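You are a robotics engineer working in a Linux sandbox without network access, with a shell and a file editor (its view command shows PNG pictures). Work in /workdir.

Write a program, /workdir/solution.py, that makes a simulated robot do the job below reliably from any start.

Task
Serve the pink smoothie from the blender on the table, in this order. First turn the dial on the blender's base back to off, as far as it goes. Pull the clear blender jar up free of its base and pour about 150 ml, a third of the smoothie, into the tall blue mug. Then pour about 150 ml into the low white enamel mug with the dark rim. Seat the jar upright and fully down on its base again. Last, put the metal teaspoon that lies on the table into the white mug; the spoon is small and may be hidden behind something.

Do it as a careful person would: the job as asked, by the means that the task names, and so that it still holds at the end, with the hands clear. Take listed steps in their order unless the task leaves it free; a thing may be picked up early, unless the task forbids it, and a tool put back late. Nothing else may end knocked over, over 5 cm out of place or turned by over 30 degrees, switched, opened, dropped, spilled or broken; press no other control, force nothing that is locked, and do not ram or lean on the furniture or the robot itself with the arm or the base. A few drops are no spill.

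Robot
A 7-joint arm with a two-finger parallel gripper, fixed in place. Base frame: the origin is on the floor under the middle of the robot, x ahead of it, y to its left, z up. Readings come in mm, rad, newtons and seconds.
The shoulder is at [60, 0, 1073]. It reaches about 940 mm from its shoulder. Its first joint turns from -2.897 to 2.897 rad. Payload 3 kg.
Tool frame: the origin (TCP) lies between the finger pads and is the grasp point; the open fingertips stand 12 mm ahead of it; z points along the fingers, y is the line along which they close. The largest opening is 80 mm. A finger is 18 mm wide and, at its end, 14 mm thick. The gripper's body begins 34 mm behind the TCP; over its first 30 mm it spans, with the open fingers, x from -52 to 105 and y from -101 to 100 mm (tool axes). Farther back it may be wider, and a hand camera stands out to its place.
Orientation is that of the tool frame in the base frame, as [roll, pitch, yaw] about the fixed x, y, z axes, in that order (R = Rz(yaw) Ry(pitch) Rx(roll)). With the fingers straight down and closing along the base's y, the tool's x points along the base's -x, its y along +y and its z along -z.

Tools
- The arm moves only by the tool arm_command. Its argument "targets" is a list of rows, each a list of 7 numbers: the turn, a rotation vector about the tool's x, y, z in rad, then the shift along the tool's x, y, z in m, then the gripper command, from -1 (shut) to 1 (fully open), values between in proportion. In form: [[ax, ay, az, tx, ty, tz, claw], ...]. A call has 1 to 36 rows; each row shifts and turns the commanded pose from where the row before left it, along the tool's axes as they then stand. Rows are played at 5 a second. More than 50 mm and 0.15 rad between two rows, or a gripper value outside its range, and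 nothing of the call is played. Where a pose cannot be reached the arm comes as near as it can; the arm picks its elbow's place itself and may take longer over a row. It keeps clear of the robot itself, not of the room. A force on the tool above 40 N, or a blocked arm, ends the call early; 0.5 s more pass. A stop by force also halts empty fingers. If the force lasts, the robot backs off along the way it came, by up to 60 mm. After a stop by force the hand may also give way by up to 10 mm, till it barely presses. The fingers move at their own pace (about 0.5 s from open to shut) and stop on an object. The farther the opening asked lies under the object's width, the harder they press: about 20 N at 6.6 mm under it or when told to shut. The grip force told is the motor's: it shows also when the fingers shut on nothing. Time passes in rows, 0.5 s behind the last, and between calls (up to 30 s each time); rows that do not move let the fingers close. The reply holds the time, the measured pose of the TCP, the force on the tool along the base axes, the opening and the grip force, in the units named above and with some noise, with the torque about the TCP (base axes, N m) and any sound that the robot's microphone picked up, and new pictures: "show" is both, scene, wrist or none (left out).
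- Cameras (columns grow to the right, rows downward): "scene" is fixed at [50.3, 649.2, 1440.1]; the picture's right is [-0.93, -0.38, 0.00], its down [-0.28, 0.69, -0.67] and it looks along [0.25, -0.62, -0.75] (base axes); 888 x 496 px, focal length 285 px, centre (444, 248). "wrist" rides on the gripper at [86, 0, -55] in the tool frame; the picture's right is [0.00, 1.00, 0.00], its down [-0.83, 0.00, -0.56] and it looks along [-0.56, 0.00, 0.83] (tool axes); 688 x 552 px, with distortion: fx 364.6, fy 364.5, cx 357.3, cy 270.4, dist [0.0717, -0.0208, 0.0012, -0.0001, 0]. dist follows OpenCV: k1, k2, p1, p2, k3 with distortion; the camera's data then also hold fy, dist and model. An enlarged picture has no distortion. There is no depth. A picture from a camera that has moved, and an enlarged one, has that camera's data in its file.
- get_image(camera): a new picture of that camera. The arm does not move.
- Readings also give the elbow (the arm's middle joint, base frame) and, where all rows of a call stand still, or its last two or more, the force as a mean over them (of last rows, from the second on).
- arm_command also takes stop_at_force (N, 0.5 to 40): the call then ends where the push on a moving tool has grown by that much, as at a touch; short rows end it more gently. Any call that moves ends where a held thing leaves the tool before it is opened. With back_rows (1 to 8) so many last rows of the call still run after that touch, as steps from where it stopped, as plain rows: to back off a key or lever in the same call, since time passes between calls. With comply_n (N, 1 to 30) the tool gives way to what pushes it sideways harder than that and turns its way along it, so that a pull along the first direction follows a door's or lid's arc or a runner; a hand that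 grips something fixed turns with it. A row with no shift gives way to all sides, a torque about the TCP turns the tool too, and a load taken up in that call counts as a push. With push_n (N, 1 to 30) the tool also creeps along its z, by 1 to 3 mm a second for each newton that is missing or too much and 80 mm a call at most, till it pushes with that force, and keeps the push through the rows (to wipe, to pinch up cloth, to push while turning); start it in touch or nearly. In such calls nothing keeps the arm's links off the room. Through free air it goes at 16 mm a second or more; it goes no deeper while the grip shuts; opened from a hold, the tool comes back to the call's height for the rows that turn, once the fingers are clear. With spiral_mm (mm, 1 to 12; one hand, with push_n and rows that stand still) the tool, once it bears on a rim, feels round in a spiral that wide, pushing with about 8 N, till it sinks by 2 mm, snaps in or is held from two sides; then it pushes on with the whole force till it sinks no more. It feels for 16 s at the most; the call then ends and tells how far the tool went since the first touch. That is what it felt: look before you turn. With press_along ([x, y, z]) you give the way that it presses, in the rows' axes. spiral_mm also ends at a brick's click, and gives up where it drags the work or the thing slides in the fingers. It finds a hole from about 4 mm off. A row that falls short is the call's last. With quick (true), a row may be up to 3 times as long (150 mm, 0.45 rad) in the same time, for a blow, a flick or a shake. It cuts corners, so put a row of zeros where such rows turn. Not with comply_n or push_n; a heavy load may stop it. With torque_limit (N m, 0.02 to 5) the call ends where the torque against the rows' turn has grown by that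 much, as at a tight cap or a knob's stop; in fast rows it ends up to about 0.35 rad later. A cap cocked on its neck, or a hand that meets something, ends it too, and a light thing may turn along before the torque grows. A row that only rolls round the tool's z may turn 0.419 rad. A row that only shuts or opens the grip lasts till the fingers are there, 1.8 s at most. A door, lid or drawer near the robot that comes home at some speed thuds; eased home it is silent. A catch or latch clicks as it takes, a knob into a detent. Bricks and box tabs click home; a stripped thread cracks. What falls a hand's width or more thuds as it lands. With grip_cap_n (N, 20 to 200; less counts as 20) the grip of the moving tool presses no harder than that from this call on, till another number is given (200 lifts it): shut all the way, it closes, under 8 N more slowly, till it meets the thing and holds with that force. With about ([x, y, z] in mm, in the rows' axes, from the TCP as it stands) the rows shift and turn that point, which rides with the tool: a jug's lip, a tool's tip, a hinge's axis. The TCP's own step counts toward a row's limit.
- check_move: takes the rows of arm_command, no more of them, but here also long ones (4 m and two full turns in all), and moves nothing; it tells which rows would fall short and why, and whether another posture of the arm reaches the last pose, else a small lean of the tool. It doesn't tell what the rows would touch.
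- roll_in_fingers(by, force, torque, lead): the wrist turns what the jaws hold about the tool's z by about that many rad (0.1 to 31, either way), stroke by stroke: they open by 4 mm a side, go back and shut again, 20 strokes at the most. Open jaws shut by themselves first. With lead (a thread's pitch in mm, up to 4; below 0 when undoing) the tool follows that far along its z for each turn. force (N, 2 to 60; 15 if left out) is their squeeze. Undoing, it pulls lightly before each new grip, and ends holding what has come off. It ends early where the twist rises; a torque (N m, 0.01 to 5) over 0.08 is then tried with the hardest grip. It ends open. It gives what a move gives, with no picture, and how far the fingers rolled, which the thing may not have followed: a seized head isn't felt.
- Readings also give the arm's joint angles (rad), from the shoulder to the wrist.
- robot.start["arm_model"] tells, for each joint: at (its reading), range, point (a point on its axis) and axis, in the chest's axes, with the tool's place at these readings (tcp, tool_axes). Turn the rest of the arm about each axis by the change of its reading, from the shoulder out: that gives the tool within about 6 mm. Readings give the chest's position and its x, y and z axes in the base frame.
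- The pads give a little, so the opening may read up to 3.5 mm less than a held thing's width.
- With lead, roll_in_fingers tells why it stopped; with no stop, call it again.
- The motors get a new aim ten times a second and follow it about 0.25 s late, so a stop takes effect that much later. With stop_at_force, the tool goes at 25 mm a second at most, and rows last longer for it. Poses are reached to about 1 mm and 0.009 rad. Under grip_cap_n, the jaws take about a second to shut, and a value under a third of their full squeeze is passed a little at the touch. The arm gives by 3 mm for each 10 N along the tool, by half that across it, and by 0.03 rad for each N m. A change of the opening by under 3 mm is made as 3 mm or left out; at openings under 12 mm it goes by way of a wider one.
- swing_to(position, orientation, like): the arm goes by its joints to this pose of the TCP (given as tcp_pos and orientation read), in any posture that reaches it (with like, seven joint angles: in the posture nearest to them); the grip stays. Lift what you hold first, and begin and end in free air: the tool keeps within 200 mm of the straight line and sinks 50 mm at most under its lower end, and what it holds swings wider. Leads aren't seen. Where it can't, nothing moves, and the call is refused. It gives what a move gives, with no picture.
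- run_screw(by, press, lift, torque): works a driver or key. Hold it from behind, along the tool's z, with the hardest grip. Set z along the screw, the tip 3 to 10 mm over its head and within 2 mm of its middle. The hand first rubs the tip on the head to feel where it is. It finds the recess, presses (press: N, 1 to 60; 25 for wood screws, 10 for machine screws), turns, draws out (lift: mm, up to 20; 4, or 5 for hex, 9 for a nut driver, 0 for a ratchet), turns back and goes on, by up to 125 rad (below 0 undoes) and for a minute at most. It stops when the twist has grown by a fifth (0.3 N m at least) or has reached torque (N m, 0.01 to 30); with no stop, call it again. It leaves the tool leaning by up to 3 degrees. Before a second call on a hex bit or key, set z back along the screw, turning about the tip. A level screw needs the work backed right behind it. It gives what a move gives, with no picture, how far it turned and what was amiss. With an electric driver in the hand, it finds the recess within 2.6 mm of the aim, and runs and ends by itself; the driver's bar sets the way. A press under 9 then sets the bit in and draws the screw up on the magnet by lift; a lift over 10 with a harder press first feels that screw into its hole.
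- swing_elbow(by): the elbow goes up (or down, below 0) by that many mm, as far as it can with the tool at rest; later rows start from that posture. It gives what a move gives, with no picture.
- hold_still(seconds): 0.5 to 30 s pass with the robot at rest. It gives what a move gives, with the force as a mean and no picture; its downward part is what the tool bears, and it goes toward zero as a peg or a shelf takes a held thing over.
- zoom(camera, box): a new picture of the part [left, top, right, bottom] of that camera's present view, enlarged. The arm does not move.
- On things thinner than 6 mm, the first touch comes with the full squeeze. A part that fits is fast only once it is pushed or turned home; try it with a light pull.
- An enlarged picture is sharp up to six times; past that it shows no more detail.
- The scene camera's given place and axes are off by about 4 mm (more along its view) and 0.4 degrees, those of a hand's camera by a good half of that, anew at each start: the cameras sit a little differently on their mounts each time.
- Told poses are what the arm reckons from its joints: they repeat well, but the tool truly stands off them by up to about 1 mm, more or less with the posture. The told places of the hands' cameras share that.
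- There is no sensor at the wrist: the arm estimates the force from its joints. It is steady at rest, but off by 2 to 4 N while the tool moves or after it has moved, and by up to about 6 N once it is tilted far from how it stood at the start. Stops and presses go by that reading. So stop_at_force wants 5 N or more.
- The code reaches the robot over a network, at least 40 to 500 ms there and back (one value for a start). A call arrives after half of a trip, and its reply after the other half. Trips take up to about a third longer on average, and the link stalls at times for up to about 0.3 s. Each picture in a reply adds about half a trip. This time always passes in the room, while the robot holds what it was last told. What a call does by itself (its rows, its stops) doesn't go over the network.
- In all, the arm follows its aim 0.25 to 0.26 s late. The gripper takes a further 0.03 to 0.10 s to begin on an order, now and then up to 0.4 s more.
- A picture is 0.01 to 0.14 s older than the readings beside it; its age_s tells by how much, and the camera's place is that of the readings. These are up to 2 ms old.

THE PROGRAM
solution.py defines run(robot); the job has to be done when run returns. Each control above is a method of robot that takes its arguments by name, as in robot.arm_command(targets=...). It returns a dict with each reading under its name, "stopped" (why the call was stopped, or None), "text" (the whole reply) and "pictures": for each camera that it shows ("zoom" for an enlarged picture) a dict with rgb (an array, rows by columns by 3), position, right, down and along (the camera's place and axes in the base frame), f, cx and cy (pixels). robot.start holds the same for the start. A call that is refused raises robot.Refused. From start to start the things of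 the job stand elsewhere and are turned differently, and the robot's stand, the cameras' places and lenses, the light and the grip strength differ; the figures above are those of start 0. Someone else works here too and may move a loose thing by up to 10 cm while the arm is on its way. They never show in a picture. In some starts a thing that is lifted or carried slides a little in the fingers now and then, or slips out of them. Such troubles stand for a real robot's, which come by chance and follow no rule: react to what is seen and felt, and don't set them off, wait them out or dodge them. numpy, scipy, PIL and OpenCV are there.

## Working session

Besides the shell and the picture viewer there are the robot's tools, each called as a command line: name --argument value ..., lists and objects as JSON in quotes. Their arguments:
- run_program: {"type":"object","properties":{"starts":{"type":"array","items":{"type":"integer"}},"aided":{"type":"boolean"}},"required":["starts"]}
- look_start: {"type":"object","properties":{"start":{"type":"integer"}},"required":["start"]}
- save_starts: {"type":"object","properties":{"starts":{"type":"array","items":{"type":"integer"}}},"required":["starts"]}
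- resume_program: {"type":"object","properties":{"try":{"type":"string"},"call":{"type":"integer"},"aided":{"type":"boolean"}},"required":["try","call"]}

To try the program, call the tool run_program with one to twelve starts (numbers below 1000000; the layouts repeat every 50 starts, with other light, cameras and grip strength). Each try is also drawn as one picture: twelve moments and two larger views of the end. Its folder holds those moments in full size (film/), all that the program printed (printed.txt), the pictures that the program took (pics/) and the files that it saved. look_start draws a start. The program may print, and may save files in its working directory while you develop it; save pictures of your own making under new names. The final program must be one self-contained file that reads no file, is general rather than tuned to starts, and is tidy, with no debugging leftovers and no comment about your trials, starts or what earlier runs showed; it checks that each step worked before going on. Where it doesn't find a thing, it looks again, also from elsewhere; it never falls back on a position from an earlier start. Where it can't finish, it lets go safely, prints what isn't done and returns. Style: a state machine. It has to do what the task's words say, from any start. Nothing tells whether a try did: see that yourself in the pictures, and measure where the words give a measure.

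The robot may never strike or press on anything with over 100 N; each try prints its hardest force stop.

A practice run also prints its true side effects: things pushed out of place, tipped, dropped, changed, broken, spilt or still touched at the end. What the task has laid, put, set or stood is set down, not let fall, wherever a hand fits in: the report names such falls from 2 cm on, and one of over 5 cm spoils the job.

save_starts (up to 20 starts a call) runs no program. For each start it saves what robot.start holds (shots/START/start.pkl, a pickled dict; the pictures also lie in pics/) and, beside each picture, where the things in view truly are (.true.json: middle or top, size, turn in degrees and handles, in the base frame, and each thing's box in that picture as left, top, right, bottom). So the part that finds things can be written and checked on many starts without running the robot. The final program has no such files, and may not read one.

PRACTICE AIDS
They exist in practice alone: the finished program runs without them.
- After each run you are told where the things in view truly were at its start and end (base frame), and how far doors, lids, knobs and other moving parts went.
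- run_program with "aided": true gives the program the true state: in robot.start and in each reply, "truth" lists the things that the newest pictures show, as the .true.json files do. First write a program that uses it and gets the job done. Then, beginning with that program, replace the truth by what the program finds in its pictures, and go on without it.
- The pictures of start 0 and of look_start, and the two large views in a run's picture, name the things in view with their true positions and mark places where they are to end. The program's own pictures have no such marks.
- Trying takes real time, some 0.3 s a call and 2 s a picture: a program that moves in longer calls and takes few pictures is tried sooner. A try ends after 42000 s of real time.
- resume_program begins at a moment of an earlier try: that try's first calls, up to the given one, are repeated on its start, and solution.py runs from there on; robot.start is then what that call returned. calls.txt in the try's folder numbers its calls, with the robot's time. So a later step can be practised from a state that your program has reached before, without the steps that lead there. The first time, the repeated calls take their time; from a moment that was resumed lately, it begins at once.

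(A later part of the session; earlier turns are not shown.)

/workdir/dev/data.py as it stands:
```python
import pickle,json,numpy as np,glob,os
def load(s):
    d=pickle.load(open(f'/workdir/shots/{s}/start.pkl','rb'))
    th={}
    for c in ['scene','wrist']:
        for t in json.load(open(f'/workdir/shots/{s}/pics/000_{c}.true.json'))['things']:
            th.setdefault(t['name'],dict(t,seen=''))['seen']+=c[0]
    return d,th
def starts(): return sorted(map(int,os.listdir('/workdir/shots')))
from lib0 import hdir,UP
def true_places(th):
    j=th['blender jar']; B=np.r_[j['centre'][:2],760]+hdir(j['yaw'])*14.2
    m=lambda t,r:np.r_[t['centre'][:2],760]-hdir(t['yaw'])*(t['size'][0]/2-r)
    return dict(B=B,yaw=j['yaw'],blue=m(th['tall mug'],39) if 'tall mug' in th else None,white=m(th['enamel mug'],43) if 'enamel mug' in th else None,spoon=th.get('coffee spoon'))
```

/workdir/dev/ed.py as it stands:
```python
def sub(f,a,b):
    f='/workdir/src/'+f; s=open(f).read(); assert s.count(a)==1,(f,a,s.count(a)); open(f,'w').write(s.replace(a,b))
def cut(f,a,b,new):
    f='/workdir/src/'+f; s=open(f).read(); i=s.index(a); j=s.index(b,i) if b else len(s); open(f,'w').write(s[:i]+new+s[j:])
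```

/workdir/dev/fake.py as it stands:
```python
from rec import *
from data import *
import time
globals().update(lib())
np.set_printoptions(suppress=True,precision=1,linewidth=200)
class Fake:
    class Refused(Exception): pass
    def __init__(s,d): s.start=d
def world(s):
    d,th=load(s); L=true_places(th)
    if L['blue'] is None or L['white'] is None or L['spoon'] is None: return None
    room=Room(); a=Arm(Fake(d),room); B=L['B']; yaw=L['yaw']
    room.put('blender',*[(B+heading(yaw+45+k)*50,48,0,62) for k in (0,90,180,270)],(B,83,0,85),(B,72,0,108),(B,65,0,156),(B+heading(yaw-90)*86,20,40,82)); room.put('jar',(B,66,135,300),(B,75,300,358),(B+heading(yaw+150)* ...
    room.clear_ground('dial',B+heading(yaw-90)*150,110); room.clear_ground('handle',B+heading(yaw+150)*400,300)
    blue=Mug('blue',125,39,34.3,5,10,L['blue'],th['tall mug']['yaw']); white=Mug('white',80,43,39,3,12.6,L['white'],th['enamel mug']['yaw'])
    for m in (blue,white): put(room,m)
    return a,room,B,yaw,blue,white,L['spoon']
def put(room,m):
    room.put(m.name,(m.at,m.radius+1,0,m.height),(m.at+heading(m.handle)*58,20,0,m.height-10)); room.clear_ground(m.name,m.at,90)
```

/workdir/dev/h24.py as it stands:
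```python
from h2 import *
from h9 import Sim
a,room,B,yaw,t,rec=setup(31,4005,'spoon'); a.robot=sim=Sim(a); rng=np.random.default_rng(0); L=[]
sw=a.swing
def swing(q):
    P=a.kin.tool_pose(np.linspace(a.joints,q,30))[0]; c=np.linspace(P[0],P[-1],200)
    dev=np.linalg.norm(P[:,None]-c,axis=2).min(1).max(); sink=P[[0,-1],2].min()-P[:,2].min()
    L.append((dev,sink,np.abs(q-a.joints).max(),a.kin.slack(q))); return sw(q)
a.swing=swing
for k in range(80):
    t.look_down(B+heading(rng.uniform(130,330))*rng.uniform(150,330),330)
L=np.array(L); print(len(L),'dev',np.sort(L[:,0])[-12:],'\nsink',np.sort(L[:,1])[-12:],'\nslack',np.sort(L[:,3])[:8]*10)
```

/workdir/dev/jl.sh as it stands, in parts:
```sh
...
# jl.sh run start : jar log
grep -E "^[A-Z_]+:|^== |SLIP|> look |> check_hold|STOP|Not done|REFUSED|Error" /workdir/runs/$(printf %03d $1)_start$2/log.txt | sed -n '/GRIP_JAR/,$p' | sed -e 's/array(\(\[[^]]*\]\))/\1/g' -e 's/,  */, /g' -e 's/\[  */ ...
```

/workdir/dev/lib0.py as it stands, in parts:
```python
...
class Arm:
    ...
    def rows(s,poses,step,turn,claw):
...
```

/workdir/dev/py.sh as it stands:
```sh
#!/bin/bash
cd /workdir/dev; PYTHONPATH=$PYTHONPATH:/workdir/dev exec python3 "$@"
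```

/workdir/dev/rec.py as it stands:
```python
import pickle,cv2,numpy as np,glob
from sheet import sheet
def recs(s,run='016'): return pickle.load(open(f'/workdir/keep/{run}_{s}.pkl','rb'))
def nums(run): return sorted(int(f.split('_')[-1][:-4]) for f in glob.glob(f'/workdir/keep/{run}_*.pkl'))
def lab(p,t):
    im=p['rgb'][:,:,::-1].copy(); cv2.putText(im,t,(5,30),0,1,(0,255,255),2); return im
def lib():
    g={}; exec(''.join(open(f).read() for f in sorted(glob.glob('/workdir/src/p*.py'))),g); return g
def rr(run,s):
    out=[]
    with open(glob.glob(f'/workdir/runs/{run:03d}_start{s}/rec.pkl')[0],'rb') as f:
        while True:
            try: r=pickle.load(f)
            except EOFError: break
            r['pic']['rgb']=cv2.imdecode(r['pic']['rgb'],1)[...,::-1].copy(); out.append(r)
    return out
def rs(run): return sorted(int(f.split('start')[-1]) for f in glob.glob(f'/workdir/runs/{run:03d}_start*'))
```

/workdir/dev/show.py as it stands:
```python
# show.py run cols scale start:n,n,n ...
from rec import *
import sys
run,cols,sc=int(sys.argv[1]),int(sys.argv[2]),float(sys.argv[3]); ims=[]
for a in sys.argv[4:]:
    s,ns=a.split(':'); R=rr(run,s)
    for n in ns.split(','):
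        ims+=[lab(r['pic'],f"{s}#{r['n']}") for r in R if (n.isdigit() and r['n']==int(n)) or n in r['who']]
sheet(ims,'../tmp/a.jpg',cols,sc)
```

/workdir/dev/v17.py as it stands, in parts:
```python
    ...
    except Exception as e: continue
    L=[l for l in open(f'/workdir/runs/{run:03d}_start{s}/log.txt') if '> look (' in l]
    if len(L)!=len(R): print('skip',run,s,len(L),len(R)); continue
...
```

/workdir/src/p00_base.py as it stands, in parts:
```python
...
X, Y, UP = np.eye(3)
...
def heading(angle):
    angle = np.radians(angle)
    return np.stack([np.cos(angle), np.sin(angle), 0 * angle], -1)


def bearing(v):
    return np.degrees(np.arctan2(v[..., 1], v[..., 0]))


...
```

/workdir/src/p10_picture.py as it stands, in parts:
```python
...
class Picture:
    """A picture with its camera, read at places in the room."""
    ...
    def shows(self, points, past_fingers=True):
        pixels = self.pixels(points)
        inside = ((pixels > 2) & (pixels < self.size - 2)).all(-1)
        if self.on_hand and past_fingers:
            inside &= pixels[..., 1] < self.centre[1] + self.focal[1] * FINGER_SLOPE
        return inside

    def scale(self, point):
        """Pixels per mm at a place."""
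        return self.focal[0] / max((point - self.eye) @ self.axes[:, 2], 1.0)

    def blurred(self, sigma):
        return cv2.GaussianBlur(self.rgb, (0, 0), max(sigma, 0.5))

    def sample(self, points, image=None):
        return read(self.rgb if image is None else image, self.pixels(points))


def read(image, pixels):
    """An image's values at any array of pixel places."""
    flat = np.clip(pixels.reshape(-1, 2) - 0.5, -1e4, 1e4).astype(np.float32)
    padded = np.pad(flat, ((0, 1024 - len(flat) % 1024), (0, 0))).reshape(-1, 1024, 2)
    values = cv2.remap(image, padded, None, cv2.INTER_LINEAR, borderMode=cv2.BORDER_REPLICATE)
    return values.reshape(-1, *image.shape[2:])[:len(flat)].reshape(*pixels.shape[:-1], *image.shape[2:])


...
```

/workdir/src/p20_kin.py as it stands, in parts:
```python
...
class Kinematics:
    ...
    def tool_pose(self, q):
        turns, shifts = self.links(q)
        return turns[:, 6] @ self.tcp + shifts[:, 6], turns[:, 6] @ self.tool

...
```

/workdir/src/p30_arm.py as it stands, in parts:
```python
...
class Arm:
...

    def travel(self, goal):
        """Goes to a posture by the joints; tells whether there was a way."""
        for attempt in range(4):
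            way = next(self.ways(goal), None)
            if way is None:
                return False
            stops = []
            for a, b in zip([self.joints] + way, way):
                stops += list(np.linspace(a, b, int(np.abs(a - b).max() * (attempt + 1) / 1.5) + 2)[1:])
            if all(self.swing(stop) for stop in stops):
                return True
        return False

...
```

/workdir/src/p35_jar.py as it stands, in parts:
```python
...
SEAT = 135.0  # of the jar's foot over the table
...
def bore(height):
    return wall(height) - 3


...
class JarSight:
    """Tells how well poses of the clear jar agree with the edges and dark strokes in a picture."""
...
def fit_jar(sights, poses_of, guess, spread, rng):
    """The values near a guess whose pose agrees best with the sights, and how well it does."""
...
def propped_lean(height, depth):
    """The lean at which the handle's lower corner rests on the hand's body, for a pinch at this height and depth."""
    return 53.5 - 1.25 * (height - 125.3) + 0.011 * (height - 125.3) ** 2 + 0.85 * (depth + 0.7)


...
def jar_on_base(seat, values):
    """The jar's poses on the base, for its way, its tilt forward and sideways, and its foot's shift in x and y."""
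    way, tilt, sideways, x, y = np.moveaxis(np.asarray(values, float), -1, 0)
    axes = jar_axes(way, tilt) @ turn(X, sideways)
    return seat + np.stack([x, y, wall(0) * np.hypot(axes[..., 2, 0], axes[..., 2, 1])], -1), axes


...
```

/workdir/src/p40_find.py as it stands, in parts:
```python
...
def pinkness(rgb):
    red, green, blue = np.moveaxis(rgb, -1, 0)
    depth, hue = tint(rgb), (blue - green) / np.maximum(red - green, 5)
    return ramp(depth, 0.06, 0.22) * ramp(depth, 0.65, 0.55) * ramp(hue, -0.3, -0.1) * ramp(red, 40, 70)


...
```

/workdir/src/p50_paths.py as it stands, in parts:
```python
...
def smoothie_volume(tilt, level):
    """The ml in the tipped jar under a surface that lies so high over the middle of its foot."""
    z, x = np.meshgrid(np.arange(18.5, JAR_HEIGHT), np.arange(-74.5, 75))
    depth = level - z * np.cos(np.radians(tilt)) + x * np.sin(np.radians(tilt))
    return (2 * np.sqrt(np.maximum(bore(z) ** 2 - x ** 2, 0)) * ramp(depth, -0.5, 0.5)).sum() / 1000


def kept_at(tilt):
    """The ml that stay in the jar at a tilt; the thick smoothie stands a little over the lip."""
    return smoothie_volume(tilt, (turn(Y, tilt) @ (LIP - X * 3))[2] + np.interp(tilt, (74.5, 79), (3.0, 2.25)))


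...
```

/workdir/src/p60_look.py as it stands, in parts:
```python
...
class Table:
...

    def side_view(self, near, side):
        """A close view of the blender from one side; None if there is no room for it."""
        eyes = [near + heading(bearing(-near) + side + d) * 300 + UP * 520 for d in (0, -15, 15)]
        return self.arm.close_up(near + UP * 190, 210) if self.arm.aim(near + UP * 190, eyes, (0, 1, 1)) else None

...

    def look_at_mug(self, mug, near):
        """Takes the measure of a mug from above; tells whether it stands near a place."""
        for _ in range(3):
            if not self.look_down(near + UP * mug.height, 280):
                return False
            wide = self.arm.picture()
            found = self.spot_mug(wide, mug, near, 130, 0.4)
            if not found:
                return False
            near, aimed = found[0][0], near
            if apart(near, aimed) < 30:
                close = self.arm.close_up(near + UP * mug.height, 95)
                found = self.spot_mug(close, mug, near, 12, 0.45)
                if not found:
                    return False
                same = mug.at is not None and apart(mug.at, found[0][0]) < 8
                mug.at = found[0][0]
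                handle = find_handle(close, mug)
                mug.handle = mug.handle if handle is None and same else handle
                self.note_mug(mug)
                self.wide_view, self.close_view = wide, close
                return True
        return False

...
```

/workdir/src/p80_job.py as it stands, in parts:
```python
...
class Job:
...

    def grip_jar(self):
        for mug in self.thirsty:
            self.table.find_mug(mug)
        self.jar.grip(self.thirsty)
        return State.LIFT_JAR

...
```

```bash
cd /workdir; dev/py.sh - <<'E'
from ed import *
sub('p30_arm.py','''    def travel(self, goal):''','''    def cut(self, a, b, longest):
        """Postures that lead from a to b in swings so short and straight that the robot takes no other way."""
        at = self.kin.tool_pose(np.linspace(a, b, 9))[0]
        bulge = np.linalg.norm(at - np.linspace(at[0], at[-1], 9), axis=1).max()
        if np.abs(a - b).max() < longest and bulge < 90 and at[:, 2].min() > at[[0, -1], 2].min() - 25:
            return [b]
        return self.cut(a, (a + b) / 2, longest) + self.cut((a + b) / 2, b, longest)

    def travel(self, goal):''')
sub('p30_arm.py','''            stops = []
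            for a, b in zip([self.joints] + way, way):
                stops += list(np.linspace(a, b, int(np.abs(a - b).max() * (attempt + 1) / 1.5) + 2)[1:])
''','''            stops = [stop for a, b in zip([self.joints] + way, way) for stop in self.cut(a, b, 1.5 / (attempt + 1))]
''')
E
dev/py.sh h24.py 2>&1 | grep -v Gimbal
cat > dev/h25.py <<'E'
import re,glob,numpy as np
from fake import *
def nums(l): return [float(x) for x in re.findall(r'-?\d+\.?\d*(?:e-?\d+)?',l.replace('float64',''))]
for f in sorted(glob.glob('/workdir/runs/031_start*/log.txt')):
    L=open(f).read().split('\n'); seq=[]; meas={m:int(v) for m,v in re.findall(r"measure_serving \('(\w+)', 'reckoned \d+', 'measured', (\d+)",'\n'.join(L))}
    for i,l in enumerate(L):
        if '> check_hold' in l and 'tip' in L[i-1]:
            v=nums(l.split('{')[0]); tot=propped_lean(v[0],v[1])+v[2]; seq.append((v[10],tot,v[0],v[1],v[3]))
        if '> tip' in l:
            m=l.split("'")[1]; v=nums(l); last=v[2]
            print(f[-12:-8],'%5s last %.1f'%(m,last),' | '.join('%+.1f L%.1f d%+.1f'%(s[0]-last,s[1],s[3]) for s in seq),' reck %.0f meas %s'%(v[-1],meas.get(m))); seq=[]
E
dev/py.sh h25.py; dev/py.sh show.py 31 3 0.6 3015:sight_mug 4027:sight_mug 3003:tip
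```

```text
130 dev [58.8 60.3 62.5 62.7 64.7 66.8 67.8 69.5 74.7 76.4 76.8 79.3] 
sink [1.1 1.5 1.7 2.1 2.7 3.1 3.5 4.4 4.4 4.6 5.3 6.7] 
slack [1.1 2.8 3.2 3.5 3.8 3.8 3.9 4.2]
3003  blue last 74.6 -8.5 L49.2 d-1.0 | -1.5 L49.2 d-0.1 | +0.5 L49.5 d-1.0  reck 169 meas 179
3003 white last 79.3 -9.1 L49.5 d-1.7 | -1.3 L49.6 d-0.5 | +0.1 L49.6 d-0.5  reck 153 meas 159
3007  blue last 74.6 -8.2 L51.8 d+0.3 | -2.0 L51.4 d-0.5 | -0.2 L51.4 d-0.4  reck 143 meas 157
3007 white last 78.4 -8.8 L51.5 d-0.6 | -1.6 L51.5 d-0.0 | +0.1 L51.4 d-0.2  reck 155 meas 149
3015  blue last 74.9 -8.1 L50.4 d+0.0 | -0.9 L50.7 d-0.2 | -0.9 L49.9 d-0.1 | +0.4 L50.2 d+0.0  reck 166 meas 181
3015 white last 79.5 -8.9 L50.8 d+0.4 | -1.7 L50.2 d-0.0 | +0.1 L50.4 d-0.7  reck 152 meas 148
4005  blue last 74.6 -8.3 L48.5 d-0.5 | -1.7 L48.4 d-0.5 | +0.3 L48.7 d-2.6  reck 162 meas 144
4005 white last 79.0 -9.2 L48.6 d+0.3 | -1.4 L48.6 d-0.3 | -3.3 L45.3 d-0.6 | -0.1 L45.2 d-0.6  reck 148 meas 168
4008  blue last 74.5 -8.0 L50.5 d-0.7 | -1.7 L50.4 d-0.4 | +0.0 L50.5 d-1.0  reck 151 meas 150
4008 white last 78.5 -9.1 L50.7 d-0.9 | -1.2 L50.8 d-1.4 | +0.1 L50.8 d-0.9  reck 154 meas 149
4016  blue last 74.6 -9.1 L49.5 d-0.6 | -0.8 L49.9 d-1.8 | -0.1 L50.1 d-2.3  reck 146 meas 141
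4016 white last 78.5 -8.8 L49.7 d-1.5 | -1.4 L49.7 d-0.9 | -0.1 L49.8 d-1.0  reck 145 meas 148
4018  blue last 74.4 -8.1 L51.3 d-0.1 | -1.9 L51.0 d-0.1 | +0.4 L51.1 d-0.1  reck 167 meas 164
4018 white last 78.9 -9.1 L51.2 d-0.1 | -1.3 L51.3 d-0.1 | +0.0 L51.3 d-0.4  reck 147 meas 142
4020  blue last 74.5 -8.3 L50.9 d-0.3 | -1.7 L50.7 d-0.3 | +0.1 L50.7 d-0.3  reck 154 meas 152
4020 white last 78.6 -9.0 L50.7 d+0.8 | -1.2 L51.0 d+0.2 | +0.1 L51.0 d-0.1  reck 152 meas 149
4021  blue last 74.4 -8.1 L50.1 d-0.4 | -1.5 L50.0 d+0.3 | -0.2 L50.0 d+0.1  reck 142 meas 128
4021 white last 78.1 -9.0 L49.7 d-0.1 | -1.6 L49.8 d+0.3 | +0.6 L50.0 d-0.3  reck 170 meas 162
4026  blue last 74.2 -8.7 L51.1 d-0.7 | -1.2 L50.9 d-0.2 | +0.0 L51.1 d-0.4  reck 149 meas 141
4026 white last 78.1 -8.9 L51.1 d-1.6 | -1.9 L50.7 d-1.3 | +0.3 L51.2 d-1.5  reck 161 meas 158
4027  blue last 74.3 -8.8 L50.9 d-0.7 | -1.7 L50.9 d-1.1 | -0.3 L50.9 d-1.1  reck 138 meas 128
4027 white last 77.9 -8.6 L51.1 d-1.5 | -1.5 L51.0 d-0.7 | +0.0 L50.9 d-0.7  reck 150 meas 148
4033  blue last 74.4 -8.1 L50.2 d-0.4 | -1.7 L49.9 d-0.8 | +0.2 L49.8 d-0.3  reck 153 meas 155
4033 white last 78.4 -8.6 L50.0 d-0.5 | -1.2 L50.2 d-0.7 | +0.1 L50.2 d-0.7  reck 153 meas 141
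```

View /workdir/tmp/a.jpg

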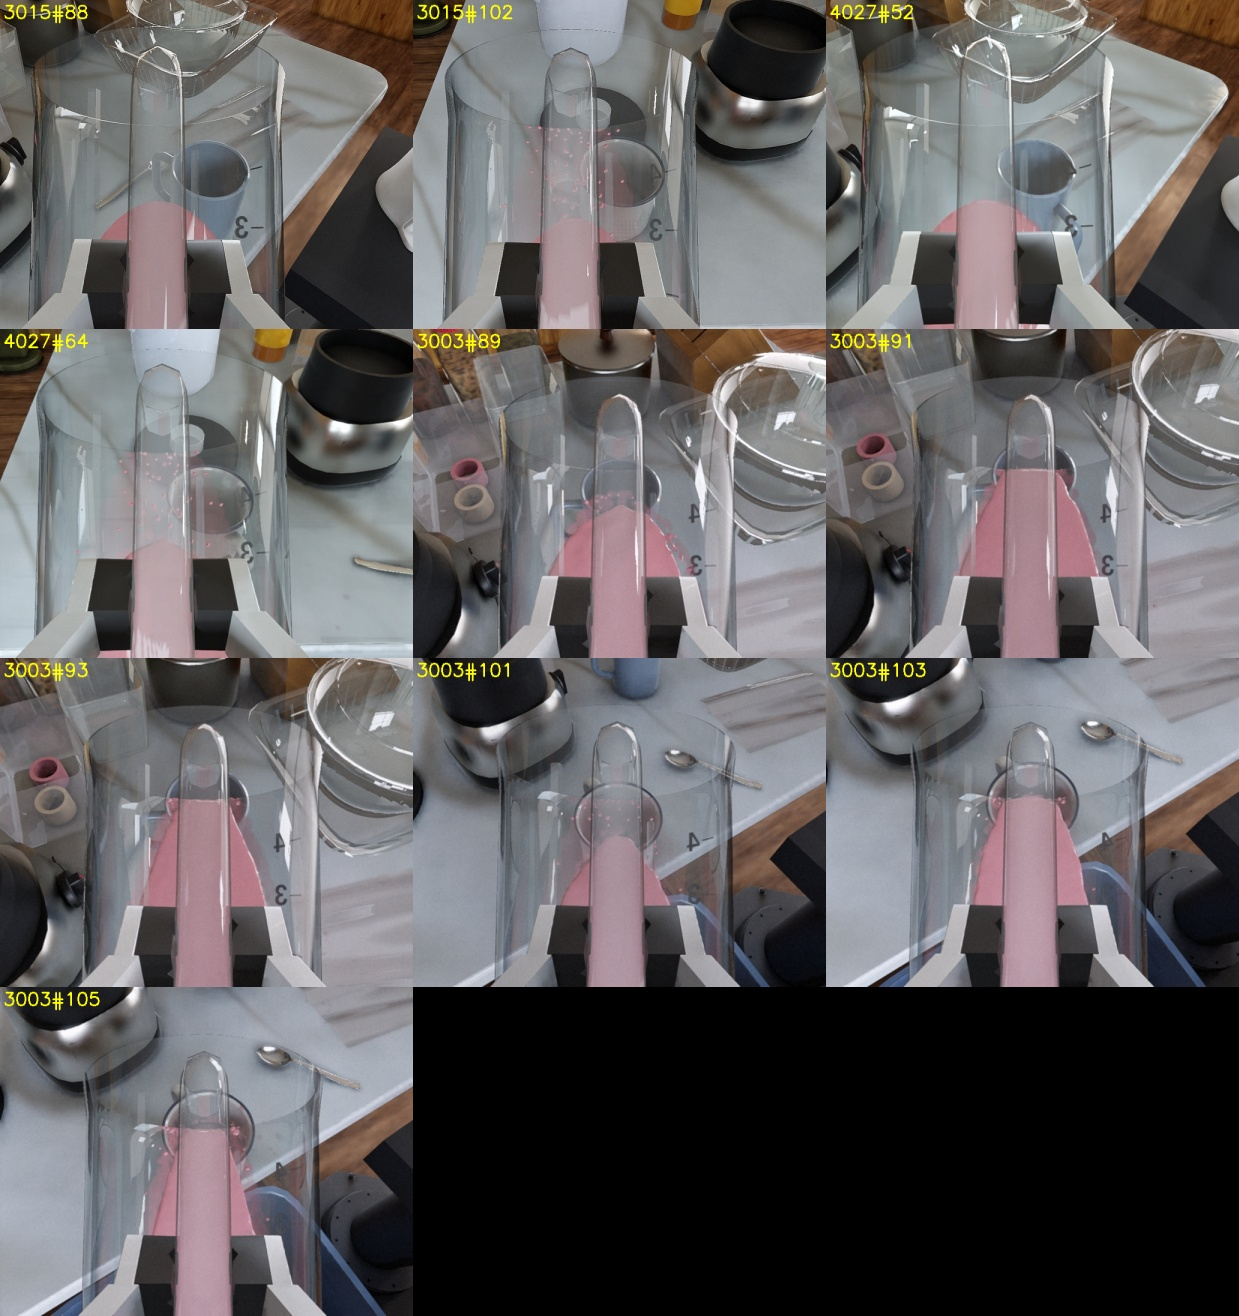

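```bash
cd /workdir; cat > dev/h26.py <<'E'
import re,glob
from fake import *
def nums(l): return [float(x) for x in re.findall(r'-?\d+\.?\d*(?:e-?\d+)?',l.replace('float64',''))]
out=[]
for run in (28,31):
  for s in rs(run):
    txt=open(f'/workdir/runs/{run:03d}_start{s}/log.txt').read(); L=txt.split('\n')
    meas={m:int(v) for m,v in re.findall(r"measure_serving \('(\w+)', 'reckoned \d+', 'measured', (\d+)",txt)}
    tips=[nums(l)[7] for l in L if '> tip' in l]
    if len(meas)<2 or len(tips)!=2: print(run,s,'skip',meas,tips); continue
    R=rr(run,s); keep=[r for r in R if 'side_view' in r['who'] or r['state']=='grip_jar' and 'grip' in r['who'] and 'look_at_mug' not in r['who'] or 'tip' in r['who'] or 'measure_serving' in r['who']]
    v=nums([l for l in L if '> look_at_blender (True' in l][0]); 
    out.append(dict(run=run,s=s,meas=meas,tips=tips,vol=v[6],B=np.array(v[3:6]),R=keep))
    print(run,s,'vol %.0f'%v[6],tips,meas,'implied %.0f %.0f'%(meas['blue']+kept_at(tips[0]),meas['blue']+meas['white']+kept_at(tips[1])),[(r['n'],r['who'][1]) for r in keep][:6])
pickle.dump(out,open('/workdir/tmp/lev.pkl','wb'))
E
dev/py.sh h26.py; dev/py.sh show.py 31 3 0.6 4005:4,8,38,39,42,88
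```

```text
28 2006 vol 439 [75.1, 79.4] {'blue': 156, 'white': 160} implied 440 446 [(4, 'side_view'), (6, 'side_view'), (110, 'grip'), (111, 'look'), (114, 'look'), (124, 'check_hold')]
28 2008 vol 461 [73.9, 78.1] {'blue': 134, 'white': 160} implied 466 466 [(4, 'side_view'), (6, 'side_view'), (40, 'grip'), (41, 'look'), (44, 'look'), (54, 'check_hold')]
28 2010 vol 458 [74.7, 79.3] {'blue': 156, 'white': 168} implied 456 457 [(4, 'side_view'), (6, 'side_view'), (74, 'grip'), (75, 'look'), (78, 'look'), (88, 'check_hold')]
28 2014 vol 456 [74.3, 78.3] {'blue': 132, 'white': 161} implied 448 458 [(4, 'side_view'), (6, 'side_view'), (77, 'grip'), (78, 'look'), (81, 'look'), (91, 'check_hold')]
28 2017 vol 448 [74.6, 78.8] {'blue': 152, 'white': 155} implied 456 455 [(4, 'side_view'), (6, 'side_view'), (74, 'grip'), (75, 'look'), (78, 'look'), (88, 'check_hold')]
28 2018 vol 436 [74.8, 79.0] {'blue': 157, 'white': 152} implied 453 451 [(4, 'side_view'), (6, 'side_view'), (39, 'grip'), (40, 'look'), (43, 'look'), (53, 'check_hold')]
28 2021 vol 444 [74.6, 78.9] {'blue': 129, 'white': 177} implied 433 451 [(4, 'side_view'), (7, 'side_view'), (76, 'grip'), (77, 'look'), (80, 'look'), (90, 'check_hold')]
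28 2024 vol 466 [74.2, 78.3] {'blue': 135, 'white': 162} implied 455 462 [(4, 'side_view'), (6, 'side_view'), (77, 'grip'), (78, 'look'), (81, 'look'), (91, 'check_hold')]
28 2026 vol 455 [74.8, 79.3] {'blue': 151, 'white': 164} implied 447 448 [(4, 'side_view'), (6, 'side_view'), (75, 'grip'), (76, 'look'), (79, 'look'), (89, 'check_hold')]
28 2029 skip {} []
28 2030 vol 462 [74.6, 79.1] {'blue': 151, 'white': 164} implied 455 454 [(4, 'side_view'), (7, 'side_view'), (75, 'grip'), (76, 'look'), (79, 'look'), (89, 'check_hold')]
28 2031 vol 455 [74.5, 79.2] {'blue': 154, 'white': 165} implied 463 455 [(4, 'side_view'), (6, 'side_view'), (78, 'grip'), (79, 'look'), (82, 'look'), (92, 'check_hold')]
31 3003 vol 453 [75.1, 79.4] {'blue': 179, 'white': 159} implied 463 468 [(4, 'side_view'), (6, 'side_view'), (75, 'grip'), (76, 'look'), (79, 'look'), (89, 'check_hold')]
31 3007 vol 456 [74.4, 78.5] {'blue': 157, 'white': 149} implied 469 464 [(4, 'side_view'), (6, 'side_view'), (73, 'grip'), (74, 'look'), (77, 'look'), (87, 'check_hold')]
31 3015 vol 442 [75.3, 79.6] {'blue': 181, 'white': 148} implied 457 453 [(4, 'side_view'), (6, 'side_view'), (77, 'grip'), (78, 'look'), (81, 'look'), (91, 'check_hold')]
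31 4005 vol 453 [74.9, 78.9] {'blue': 144, 'white': 168} implied 436 457 [(4, 'side_view'), (7, 'side_view'), (38, 'grip'), (39, 'look'), (42, 'look'), (52, 'check_hold')]
31 4008 vol 459 [74.5, 78.6] {'blue': 150, 'white': 149} implied 459 454 [(4, 'side_view'), (6, 'side_view'), (75, 'grip'), (76, 'look'), (79, 'look'), (89, 'check_hold')]
31 4016 vol 453 [74.5, 78.4] {'blue': 141, 'white': 148} implied 450 450 [(4, 'side_view'), (6, 'side_view'), (77, 'grip'), (78, 'look'), (81, 'look'), (91, 'check_hold')]
31 4018 vol 463 [74.8, 78.8] {'blue': 164, 'white': 142} implied 460 454 [(4, 'side_view'), (6, 'side_view'), (37, 'grip'), (38, 'look'), (41, 'look'), (51, 'check_hold')]
31 4020 vol 458 [74.6, 78.7] {'blue': 152, 'white': 149} implied 456 452 [(4, 'side_view'), (6, 'side_view'), (40, 'grip'), (41, 'look'), (44, 'look'), (54, 'check_hold')]
31 4021 vol 463 [74.2, 78.7] {'blue': 128, 'white': 162} implied 448 441 [(4, 'side_view'), (7, 'side_view'), (99, 'grip'), (100, 'look'), (103, 'look'), (113, 'check_hold')]
31 4026 vol 471 [74.2, 78.4] {'blue': 141, 'white': 158} implied 461 460 [(4, 'side_view'), (7, 'side_view'), (77, 'grip'), (78, 'look'), (81, 'look'), (91, 'check_hold')]
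31 4027 vol 468 [73.9, 77.9] {'blue': 128, 'white': 148} implied 460 455 [(4, 'side_view'), (6, 'side_view'), (41, 'grip'), (42, 'look'), (45, 'look'), (55, 'check_hold')]
31 4033 vol 463 [74.5, 78.5] {'blue': 155, 'white': 141} implied 464 454 [(4, 'side_view'), (6, 'side_view'), (41, 'grip'), (42, 'look'), (45, 'look'), (55, 'check_hold')]
```

View /workdir/tmp/a.jpg

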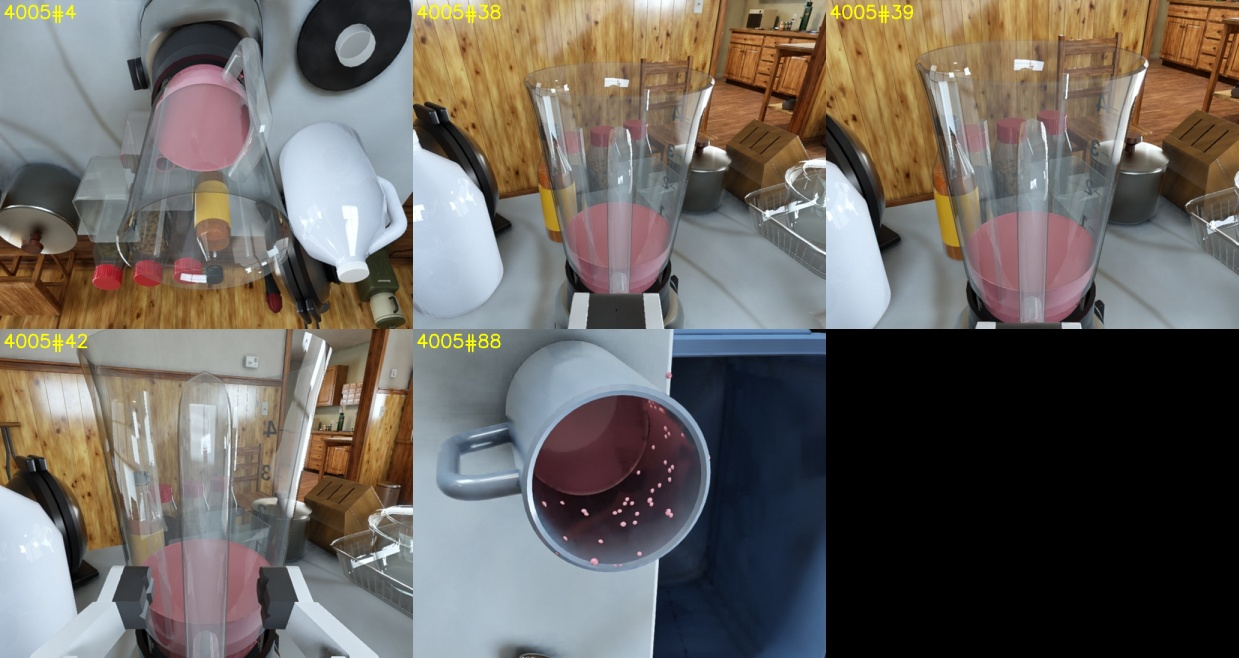

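```bash
cd /workdir; cat > dev/h27.py <<'E'
from fake import *
D=pickle.load(open('/workdir/tmp/lev.pkl','rb')); rows=[]
def level(pics,foot):
    levels=np.arange(20,120,0.1); tot=0
    for p in pics:
        pink=pinkness(p.blurred(0.5*p.scale(foot+UP*60)))
        ways=heading(bearing(foot-p.eye)+np.r_[np.linspace(-70,-18,10),np.linspace(18,70,10)])
        pts=foot+UP*levels[:,None,None]+ways*bore(levels)[:,None,None]
        tot=tot+(np.sqrt(np.maximum(p.sample(pts-UP*0.8,pink)-p.sample(pts+UP*0.8,pink),0))*p.shows(pts)).mean(1)
    return levels[tot.argmax()],tot.max()
for d in D:
    P=lambda r:Picture(r['pic'],mount_error=r['mount']); L=[P(r) for r in d['R'] if r['who'][1]=='look'][:2]
    T=true_places(load(d['s']%50)[1]); base=d['B']+UP*SEAT; rng=np.random.default_rng(0)
    poses=lambda v:jar_on_base(base+UP*v[:,-1:],v[:,:-1])
    v,q=fit_jar([JarSight(p,base+UP*140) for p in L],poses,(T['yaw']-30,0,0,0,0,-0.6),(6,.3,.3,3,3,1),rng)
    foot=base+[v[3],v[4],0]
    vols=[smoothie_volume(0,level(ps,f)[0]) for f in (foot,foot+UP*v[5]) for ps in (L[:1],L[1:])]
    im=d['meas']['blue']+kept_at(d['tips'][0]), d['meas']['blue']+d['meas']['white']+kept_at(d['tips'][1])
    rows.append([d['vol'],*vols,v[5],*im]); print(d['run'],d['s'],np.array(rows[-1]),(foot-T['B'])[:2],flush=True)
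R=np.array(rows); np.set_printoptions(precision=2); print(R.mean(0),R.std(0)); print(np.corrcoef(R.T)); np.save('/workdir/tmp/lev.npy',R)
E
dev/py.sh h27.py
```

```text
28 2006 [438.9 430.7 442.2 451.6 463.1  -2.1 440.1 445.7] [-0.9 -2.7]
28 2008 [ 460.9  466.3  969.6  462.1 1041.1    0.5  465.7  465.7] [ 1.2 -1.8]
28 2010 [458.4 457.9 461.  454.7 456.8   0.4 456.3 456.6] [ 1.3 -1. ]
28 2014 [455.5 452.6 453.7 455.8 456.8  -0.3 448.2 457.8] [-0.5 -0.4]
28 2017 [448.5 441.1 448.5 447.4 455.8  -0.7 456.4 455.1] [ 0.8 -0.8]
28 2018 [436.1 443.2 440.1 453.7 452.6  -1.2 453.2 450.6] [-0.9  0.6]
28 2021 [443.9 447.4 446.4 452.6 452.6  -0.6 433.4 450.8] [ 1.2 -0. ]
28 2024 [466.3 454.7 973.  456.8 975.3  -0.2 455.1 461.8] [ 0.6 -1.4]
28 2026 [455.2 447.4 451.6 453.7 457.9  -0.6 447.2 447.6] [ 1.3 -2. ]
28 2030 [462.3 454.7 458.9 455.8 458.9  -0.  455.4 453.6] [ 0.3 -1.2]
28 2031 [455.3 447.4 450.5 451.6 454.7  -0.5 462.5 454.6] [ 1.1 -1.8]
31 3003 [453.  464.2 967.3 462.1 965.    0.2 463.1 467.7] [ 0.6 -1.6]
31 3007 [ 455.7  451.6  997.2  455.8 1001.8   -0.4  469.4  464.1] [-0.6  0.1]
31 3015 [441.8 446.4 448.5 456.8 460.   -1.1 457.1 452.9] [ 0.7 -2.3]
31 4005 [453.4 446.4 450.5 448.5 451.6  -0.2 436.2 456.8] [ 1.5 -1.6]
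31 4008 [ 458.9  447.4 1037.6  455.8 1041.1   -0.8  458.5  453.7] [-1.3 -0.3]
31 4016 [ 453.1  447.4 1041.1  451.6 1041.1   -0.5  449.5  450.4] [ 0.3 -0.7]
31 4018 [ 463.   451.6 1007.5  455.8 1011.    -0.4  460.2  454.1] [-0.8  0.5]
31 4020 [458.  446.4 968.4 452.6 977.6  -0.7 456.4 452.4] [ 1.1 -0.2]
31 4021 [462.9 443.2 450.5 447.4 455.8  -0.5 448.1 441.4] [ 0.9 -1.6]
31 4026 [470.5 465.2 468.4 456.8 461.    0.8 461.1 460.4] [-0.1 -1.2]
31 4027 [ 468.   450.5 1041.1  453.7 1041.1   -0.3  459.7  454.6] [-0.  -0.7]
31 4033 [ 462.7  468.4 1041.1  457.9 1041.1    1.1  463.5  454.1] [ 1.2 -0.4]
[455.75 450.96 691.94 454.36 698.86  -0.35 454.62 454.91] [  8.85   8.71 274.89   3.74 276.78   0.65   8.98   6.07]
[[1.   0.61 0.43 0.25 0.42 0.7  0.45 0.3 ]
 [0.61 1.   0.39 0.76 0.39 0.93 0.57 0.69]
 [0.43 0.39 1.   0.46 1.   0.27 0.53 0.4 ]
 [0.25 0.76 0.46 1.   0.47 0.46 0.57 0.68]
 [0.42 0.39 1.   0.47 1.   0.27 0.54 0.41]
 [0.7  0.93 0.27 0.46 0.27 1.   0.44 0.56]
 [0.45 0.57 0.53 0.57 0.54 0.44 1.   0.57]
 [0.3  0.69 0.4  0.68 0.41 0.56 0.57 1.  ]]
```

```bash
cd /workdir; ls; ls src dev keep; wc -l src/*; cat src/p00_base.py src/p10_picture.py
```

```text
dev
keep
pics
runs
shots
solution.py
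src
start0
t0.txt
tmp
dev:
data.py
e1.py
e10.py
e11.py
e12.py
e13.py
e2.py
e3.py
e4.py
e5.py
e6.py
e7.py
e8.py
e9.py
ed.py
fake.py
fall.py
force.py
h1.py
h10.py
h11.py
h12.py
h13.py
h14.py
h15.py
h16.py
h17.py
h18.py
h19.py
h2.py
h20.py
h21.py
h22.py
h23.py
h24.py
h25.py
h26.py
h27.py
h3.py
h4.py
h5.py
h6.py
h7.py
h8.py
h9.py
jar0.py
jar1.py
jl.sh
kin.py
lg.sh
lib0.py
m1.py
m2.py
m3.py
mk.sh
nojar.py
nopour.py
p1.py
p2.py
p3.py
p4.py
p5.py
p6.py
p7.py
p8.py
peek.py
picks.py
plan0.py
py.sh
rec.py
replay1.py
s1.py
s2.py
s3.py
sheet.py
show.py
skin.py
slip.py
spy.py
steplift.py
swings.py
timed.py
v1.py
v10.py
v11.py
v12.py
v13.py
v14.py
v15.py
v16.py
v17.py
v18.py
v19.py
v2.py
v20.py
v21.py
v3.py
v4.py
v5.py
v6.py
v7.py
v8.py
v9.py
vis.py

keep:
010
011
013_0
013_100
013_50
014_0
014_100
014_50
016_0.pkl
016_100.pkl
016_150.pkl
016_200.pkl
016_250.pkl
016_300.pkl
016_350.pkl
016_50.pkl
017_1.pkl
017_11.pkl
017_12.pkl
017_13.pkl
017_19.pkl
017_2.pkl
017_22.pkl
017_29.pkl
017_3.pkl
017_4.pkl
017_5.pkl
017_7.pkl
mount.pk
src_028
src_031

src:
p00_base.py
p10_picture.py
p20_kin.py
p30_arm.py
p35_jar.py
p40_find.py
p50_paths.py
p60_look.py
p70_jar.py
p75_spoon.py
p80_job.py
    90 src/p00_base.py
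    93 src/p10_picture.py
    84 src/p20_kin.py
   279 src/p30_arm.py
   149 src/p35_jar.py
   304 src/p40_find.py
   188 src/p50_paths.py
   246 src/p60_look.py
   240 src/p70_jar.py
   203 src/p75_spoon.py
   278 src/p80_job.py
  2154 total
"""Serve the smoothie: dial off, pour into both mugs, seat the jar, put the spoon into the white mug.

Lengths are in mm and angles in degrees (joints in rad). Places are in the robot's base frame.
A pose is a pair (position, rotation matrix).
"""
import warnings
from collections import Counter
from contextlib import contextmanager, nullcontext, suppress
from dataclasses import dataclass, replace
from enum import Enum, auto
from itertools import chain, product

import cv2
import numpy as np
from scipy.optimize import brentq, minimize
from scipy.spatial.transform import Rotation as Rot

X, Y, UP = np.eye(3)
TABLE = 760.0


class Trouble(Exception):
    """A step did not work out."""


# ---------------------------------------------------------------- geometry

def unit(v):
    v = np.asarray(v, float)
    return v / np.linalg.norm(v, axis=-1, keepdims=True)


def heading(angle):
    angle = np.radians(angle)
    return np.stack([np.cos(angle), np.sin(angle), 0 * angle], -1)


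def bearing(v):
    return np.degrees(np.arctan2(v[..., 1], v[..., 0]))


def wrap(angle):
    return (angle + 180) % 360 - 180


def apart(a, b):
    """The distance between two places, seen from above."""
    return np.linalg.norm(np.asarray(a)[..., :2] - np.asarray(b)[..., :2], axis=-1)


def turn(axis, angle):
    return Rot.from_rotvec(np.multiply.outer(np.radians(angle), unit(axis))).as_matrix()


def frame(z, x):
    z = unit(z)
    x = unit(x - z * (x @ z))
    return np.column_stack([x, np.cross(z, x), z])


def circle(count):
    return heading(np.arange(count) * 360 / count)


def offset(a, b):
    """The turn (a rotation vector, in rad) and the shift from pose a to pose b, along the axes of a."""
    return Rot.from_matrix(a[1].T @ b[1]).as_rotvec(), (b[0] - a[0]) @ a[1]


def between(a, b, step, swing):
    """Evenly spaced poses that lead from pose a to pose b."""
    spin, shift = offset(a, b)
    count = int(max(np.linalg.norm(shift) / step, np.degrees(np.linalg.norm(spin)) / swing)) + 1
    return [(a[0] + (b[0] - a[0]) * s, a[1] @ Rot.from_rotvec(spin * s).as_matrix())
            for s in np.arange(1, count + 1) / count]


def ramp(value, low, high):
    return np.clip((value - low) / (high - low), 0, 1)


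def refine(score, start, steps, rounds=300):
    """The nearest peak of a score, and its height."""
    start = np.asarray(start, float)
    simplex = start + np.vstack([np.zeros(len(start)), np.diag(steps)])
    best = minimize(lambda v: -score(v), start, method='Nelder-Mead',
                    options={'initial_simplex': simplex, 'xatol': 0.03, 'fatol': 1e-4, 'maxfev': rounds})
    return best.x, -best.fun


# ---------------------------------------------------------------- pictures

CAMERA_AT = np.array([85.6, 0.0, -54.6])
CAMERA_AXES = turn(Y, -34.23) @ turn(UP, 90)
FINGER_SLOPE = 0.2  # the fingers may hide whatever lies farther below the hand camera's axis


class Picture:
    """A picture with its camera, read at places in the room."""

    def __init__(self, data, on_hand=True, mount_error=(0, 0, 0)):
        self.rgb = np.asarray(data['rgb'], np.float32)
        self.axes = np.column_stack([data['right'], data['down'], data['along']])
        facing = self.axes @ CAMERA_AXES.T
        self.tool = data['position'] - facing @ CAMERA_AT, facing
        self.eye = data['position'] + facing @ mount_error
        self.focal = np.array([data['f'], data.get('fy') or data['f']], float)
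        self.centre = np.array([data['cx'], data['cy']], float)
        self.lens = data.get('dist')
        self.size = np.array(self.rgb.shape[1::-1])
        self.on_hand = on_hand

    def pixels(self, points):
        ray = (points - self.eye) @ self.axes
        slope = ray[..., :2] / np.maximum(ray[..., 2:], 1e-3)
        if self.lens is not None:
            k1, k2, p1, p2 = self.lens[:4]
            x, y = slope[..., 0], slope[..., 1]
            r2 = np.minimum(x * x + y * y, 2.2)
            gain = 1 + k1 * r2 + k2 * r2 * r2
            slope = np.stack([x * gain + 2 * p1 * x * y + p2 * (r2 + 2 * x * x),
                              y * gain + p1 * (r2 + 2 * y * y) + 2 * p2 * x * y], -1)
        return self.centre + self.focal * slope

    def shows(self, points, past_fingers=True):
        pixels = self.pixels(points)
        inside = ((pixels > 2) & (pixels < self.size - 2)).all(-1)
        if self.on_hand and past_fingers:
            inside &= pixels[..., 1] < self.centre[1] + self.focal[1] * FINGER_SLOPE
        return inside

    def scale(self, point):
        """Pixels per mm at a place."""
        return self.focal[0] / max((point - self.eye) @ self.axes[:, 2], 1.0)

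    def blurred(self, sigma):
        return cv2.GaussianBlur(self.rgb, (0, 0), max(sigma, 0.5))

    def sample(self, points, image=None):
        return read(self.rgb if image is None else image, self.pixels(points))


def read(image, pixels):
    """An image's values at any array of pixel places."""
    flat = np.clip(pixels.reshape(-1, 2) - 0.5, -1e4, 1e4).astype(np.float32)
    padded = np.pad(flat, ((0, 1024 - len(flat) % 1024), (0, 0))).reshape(-1, 1024, 2)
    values = cv2.remap(image, padded, None, cv2.INTER_LINEAR, borderMode=cv2.BORDER_REPLICATE)
    return values.reshape(-1, *image.shape[2:])[:len(flat)].reshape(*pixels.shape[:-1], *image.shape[2:])


def grid(centre, reach, step):
    """A level square of places round a centre; its rows run along y and its columns along x."""
    span = np.arange(-int(reach / step), int(reach / step) + 1) * step
    x, y = np.meshgrid(span, span)
    return centre + np.stack([x, y, 0 * x], -1)


def map_reader(places, values):
    """A function that reads values, given on a grid of places, at any other places."""
    step = apart(places[0, 0], places[0, 1])
    return lambda at: read(values, (at - places[0, 0])[..., :2] / step + 0.5)


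def disc(radius):
    return cv2.getStructuringElement(cv2.MORPH_ELLIPSE, (int(radius) * 2 + 1,) * 2)


def mount_error(picture, opening):
    """How far the hand camera sits off its told place, from the seams between the white fingers and their dark pads."""
    at, facing = picture.tool
    seam = np.vstack([np.linspace((9, 9.1, 9), (9, 9.1, -5), 14), np.linspace((8, 7.6, -6), (-7, 7.6, -6), 7)])
    seam = seam + Y * opening / 2
    light = picture.blurred(1).mean(-1)

    def score(error, gap=0.3):
        white, dark = (np.vstack([seam + Y * s, (seam + Y * s) * [1, -1, 1]]) for s in (gap, -gap))
        white, dark = (picture.sample(at + (side - error[..., None, :]) @ facing.T, light) for side in (white, dark))
        return (np.tanh((white - dark) / 80) * ramp(white, 60, 200)).mean(-1)

    errors = np.array(list(product(np.arange(-10, 10.1, 0.8), repeat=3)))
    return refine(score, errors[score(errors, 0.6).argmax()], [0.4] * 3)[0]
```

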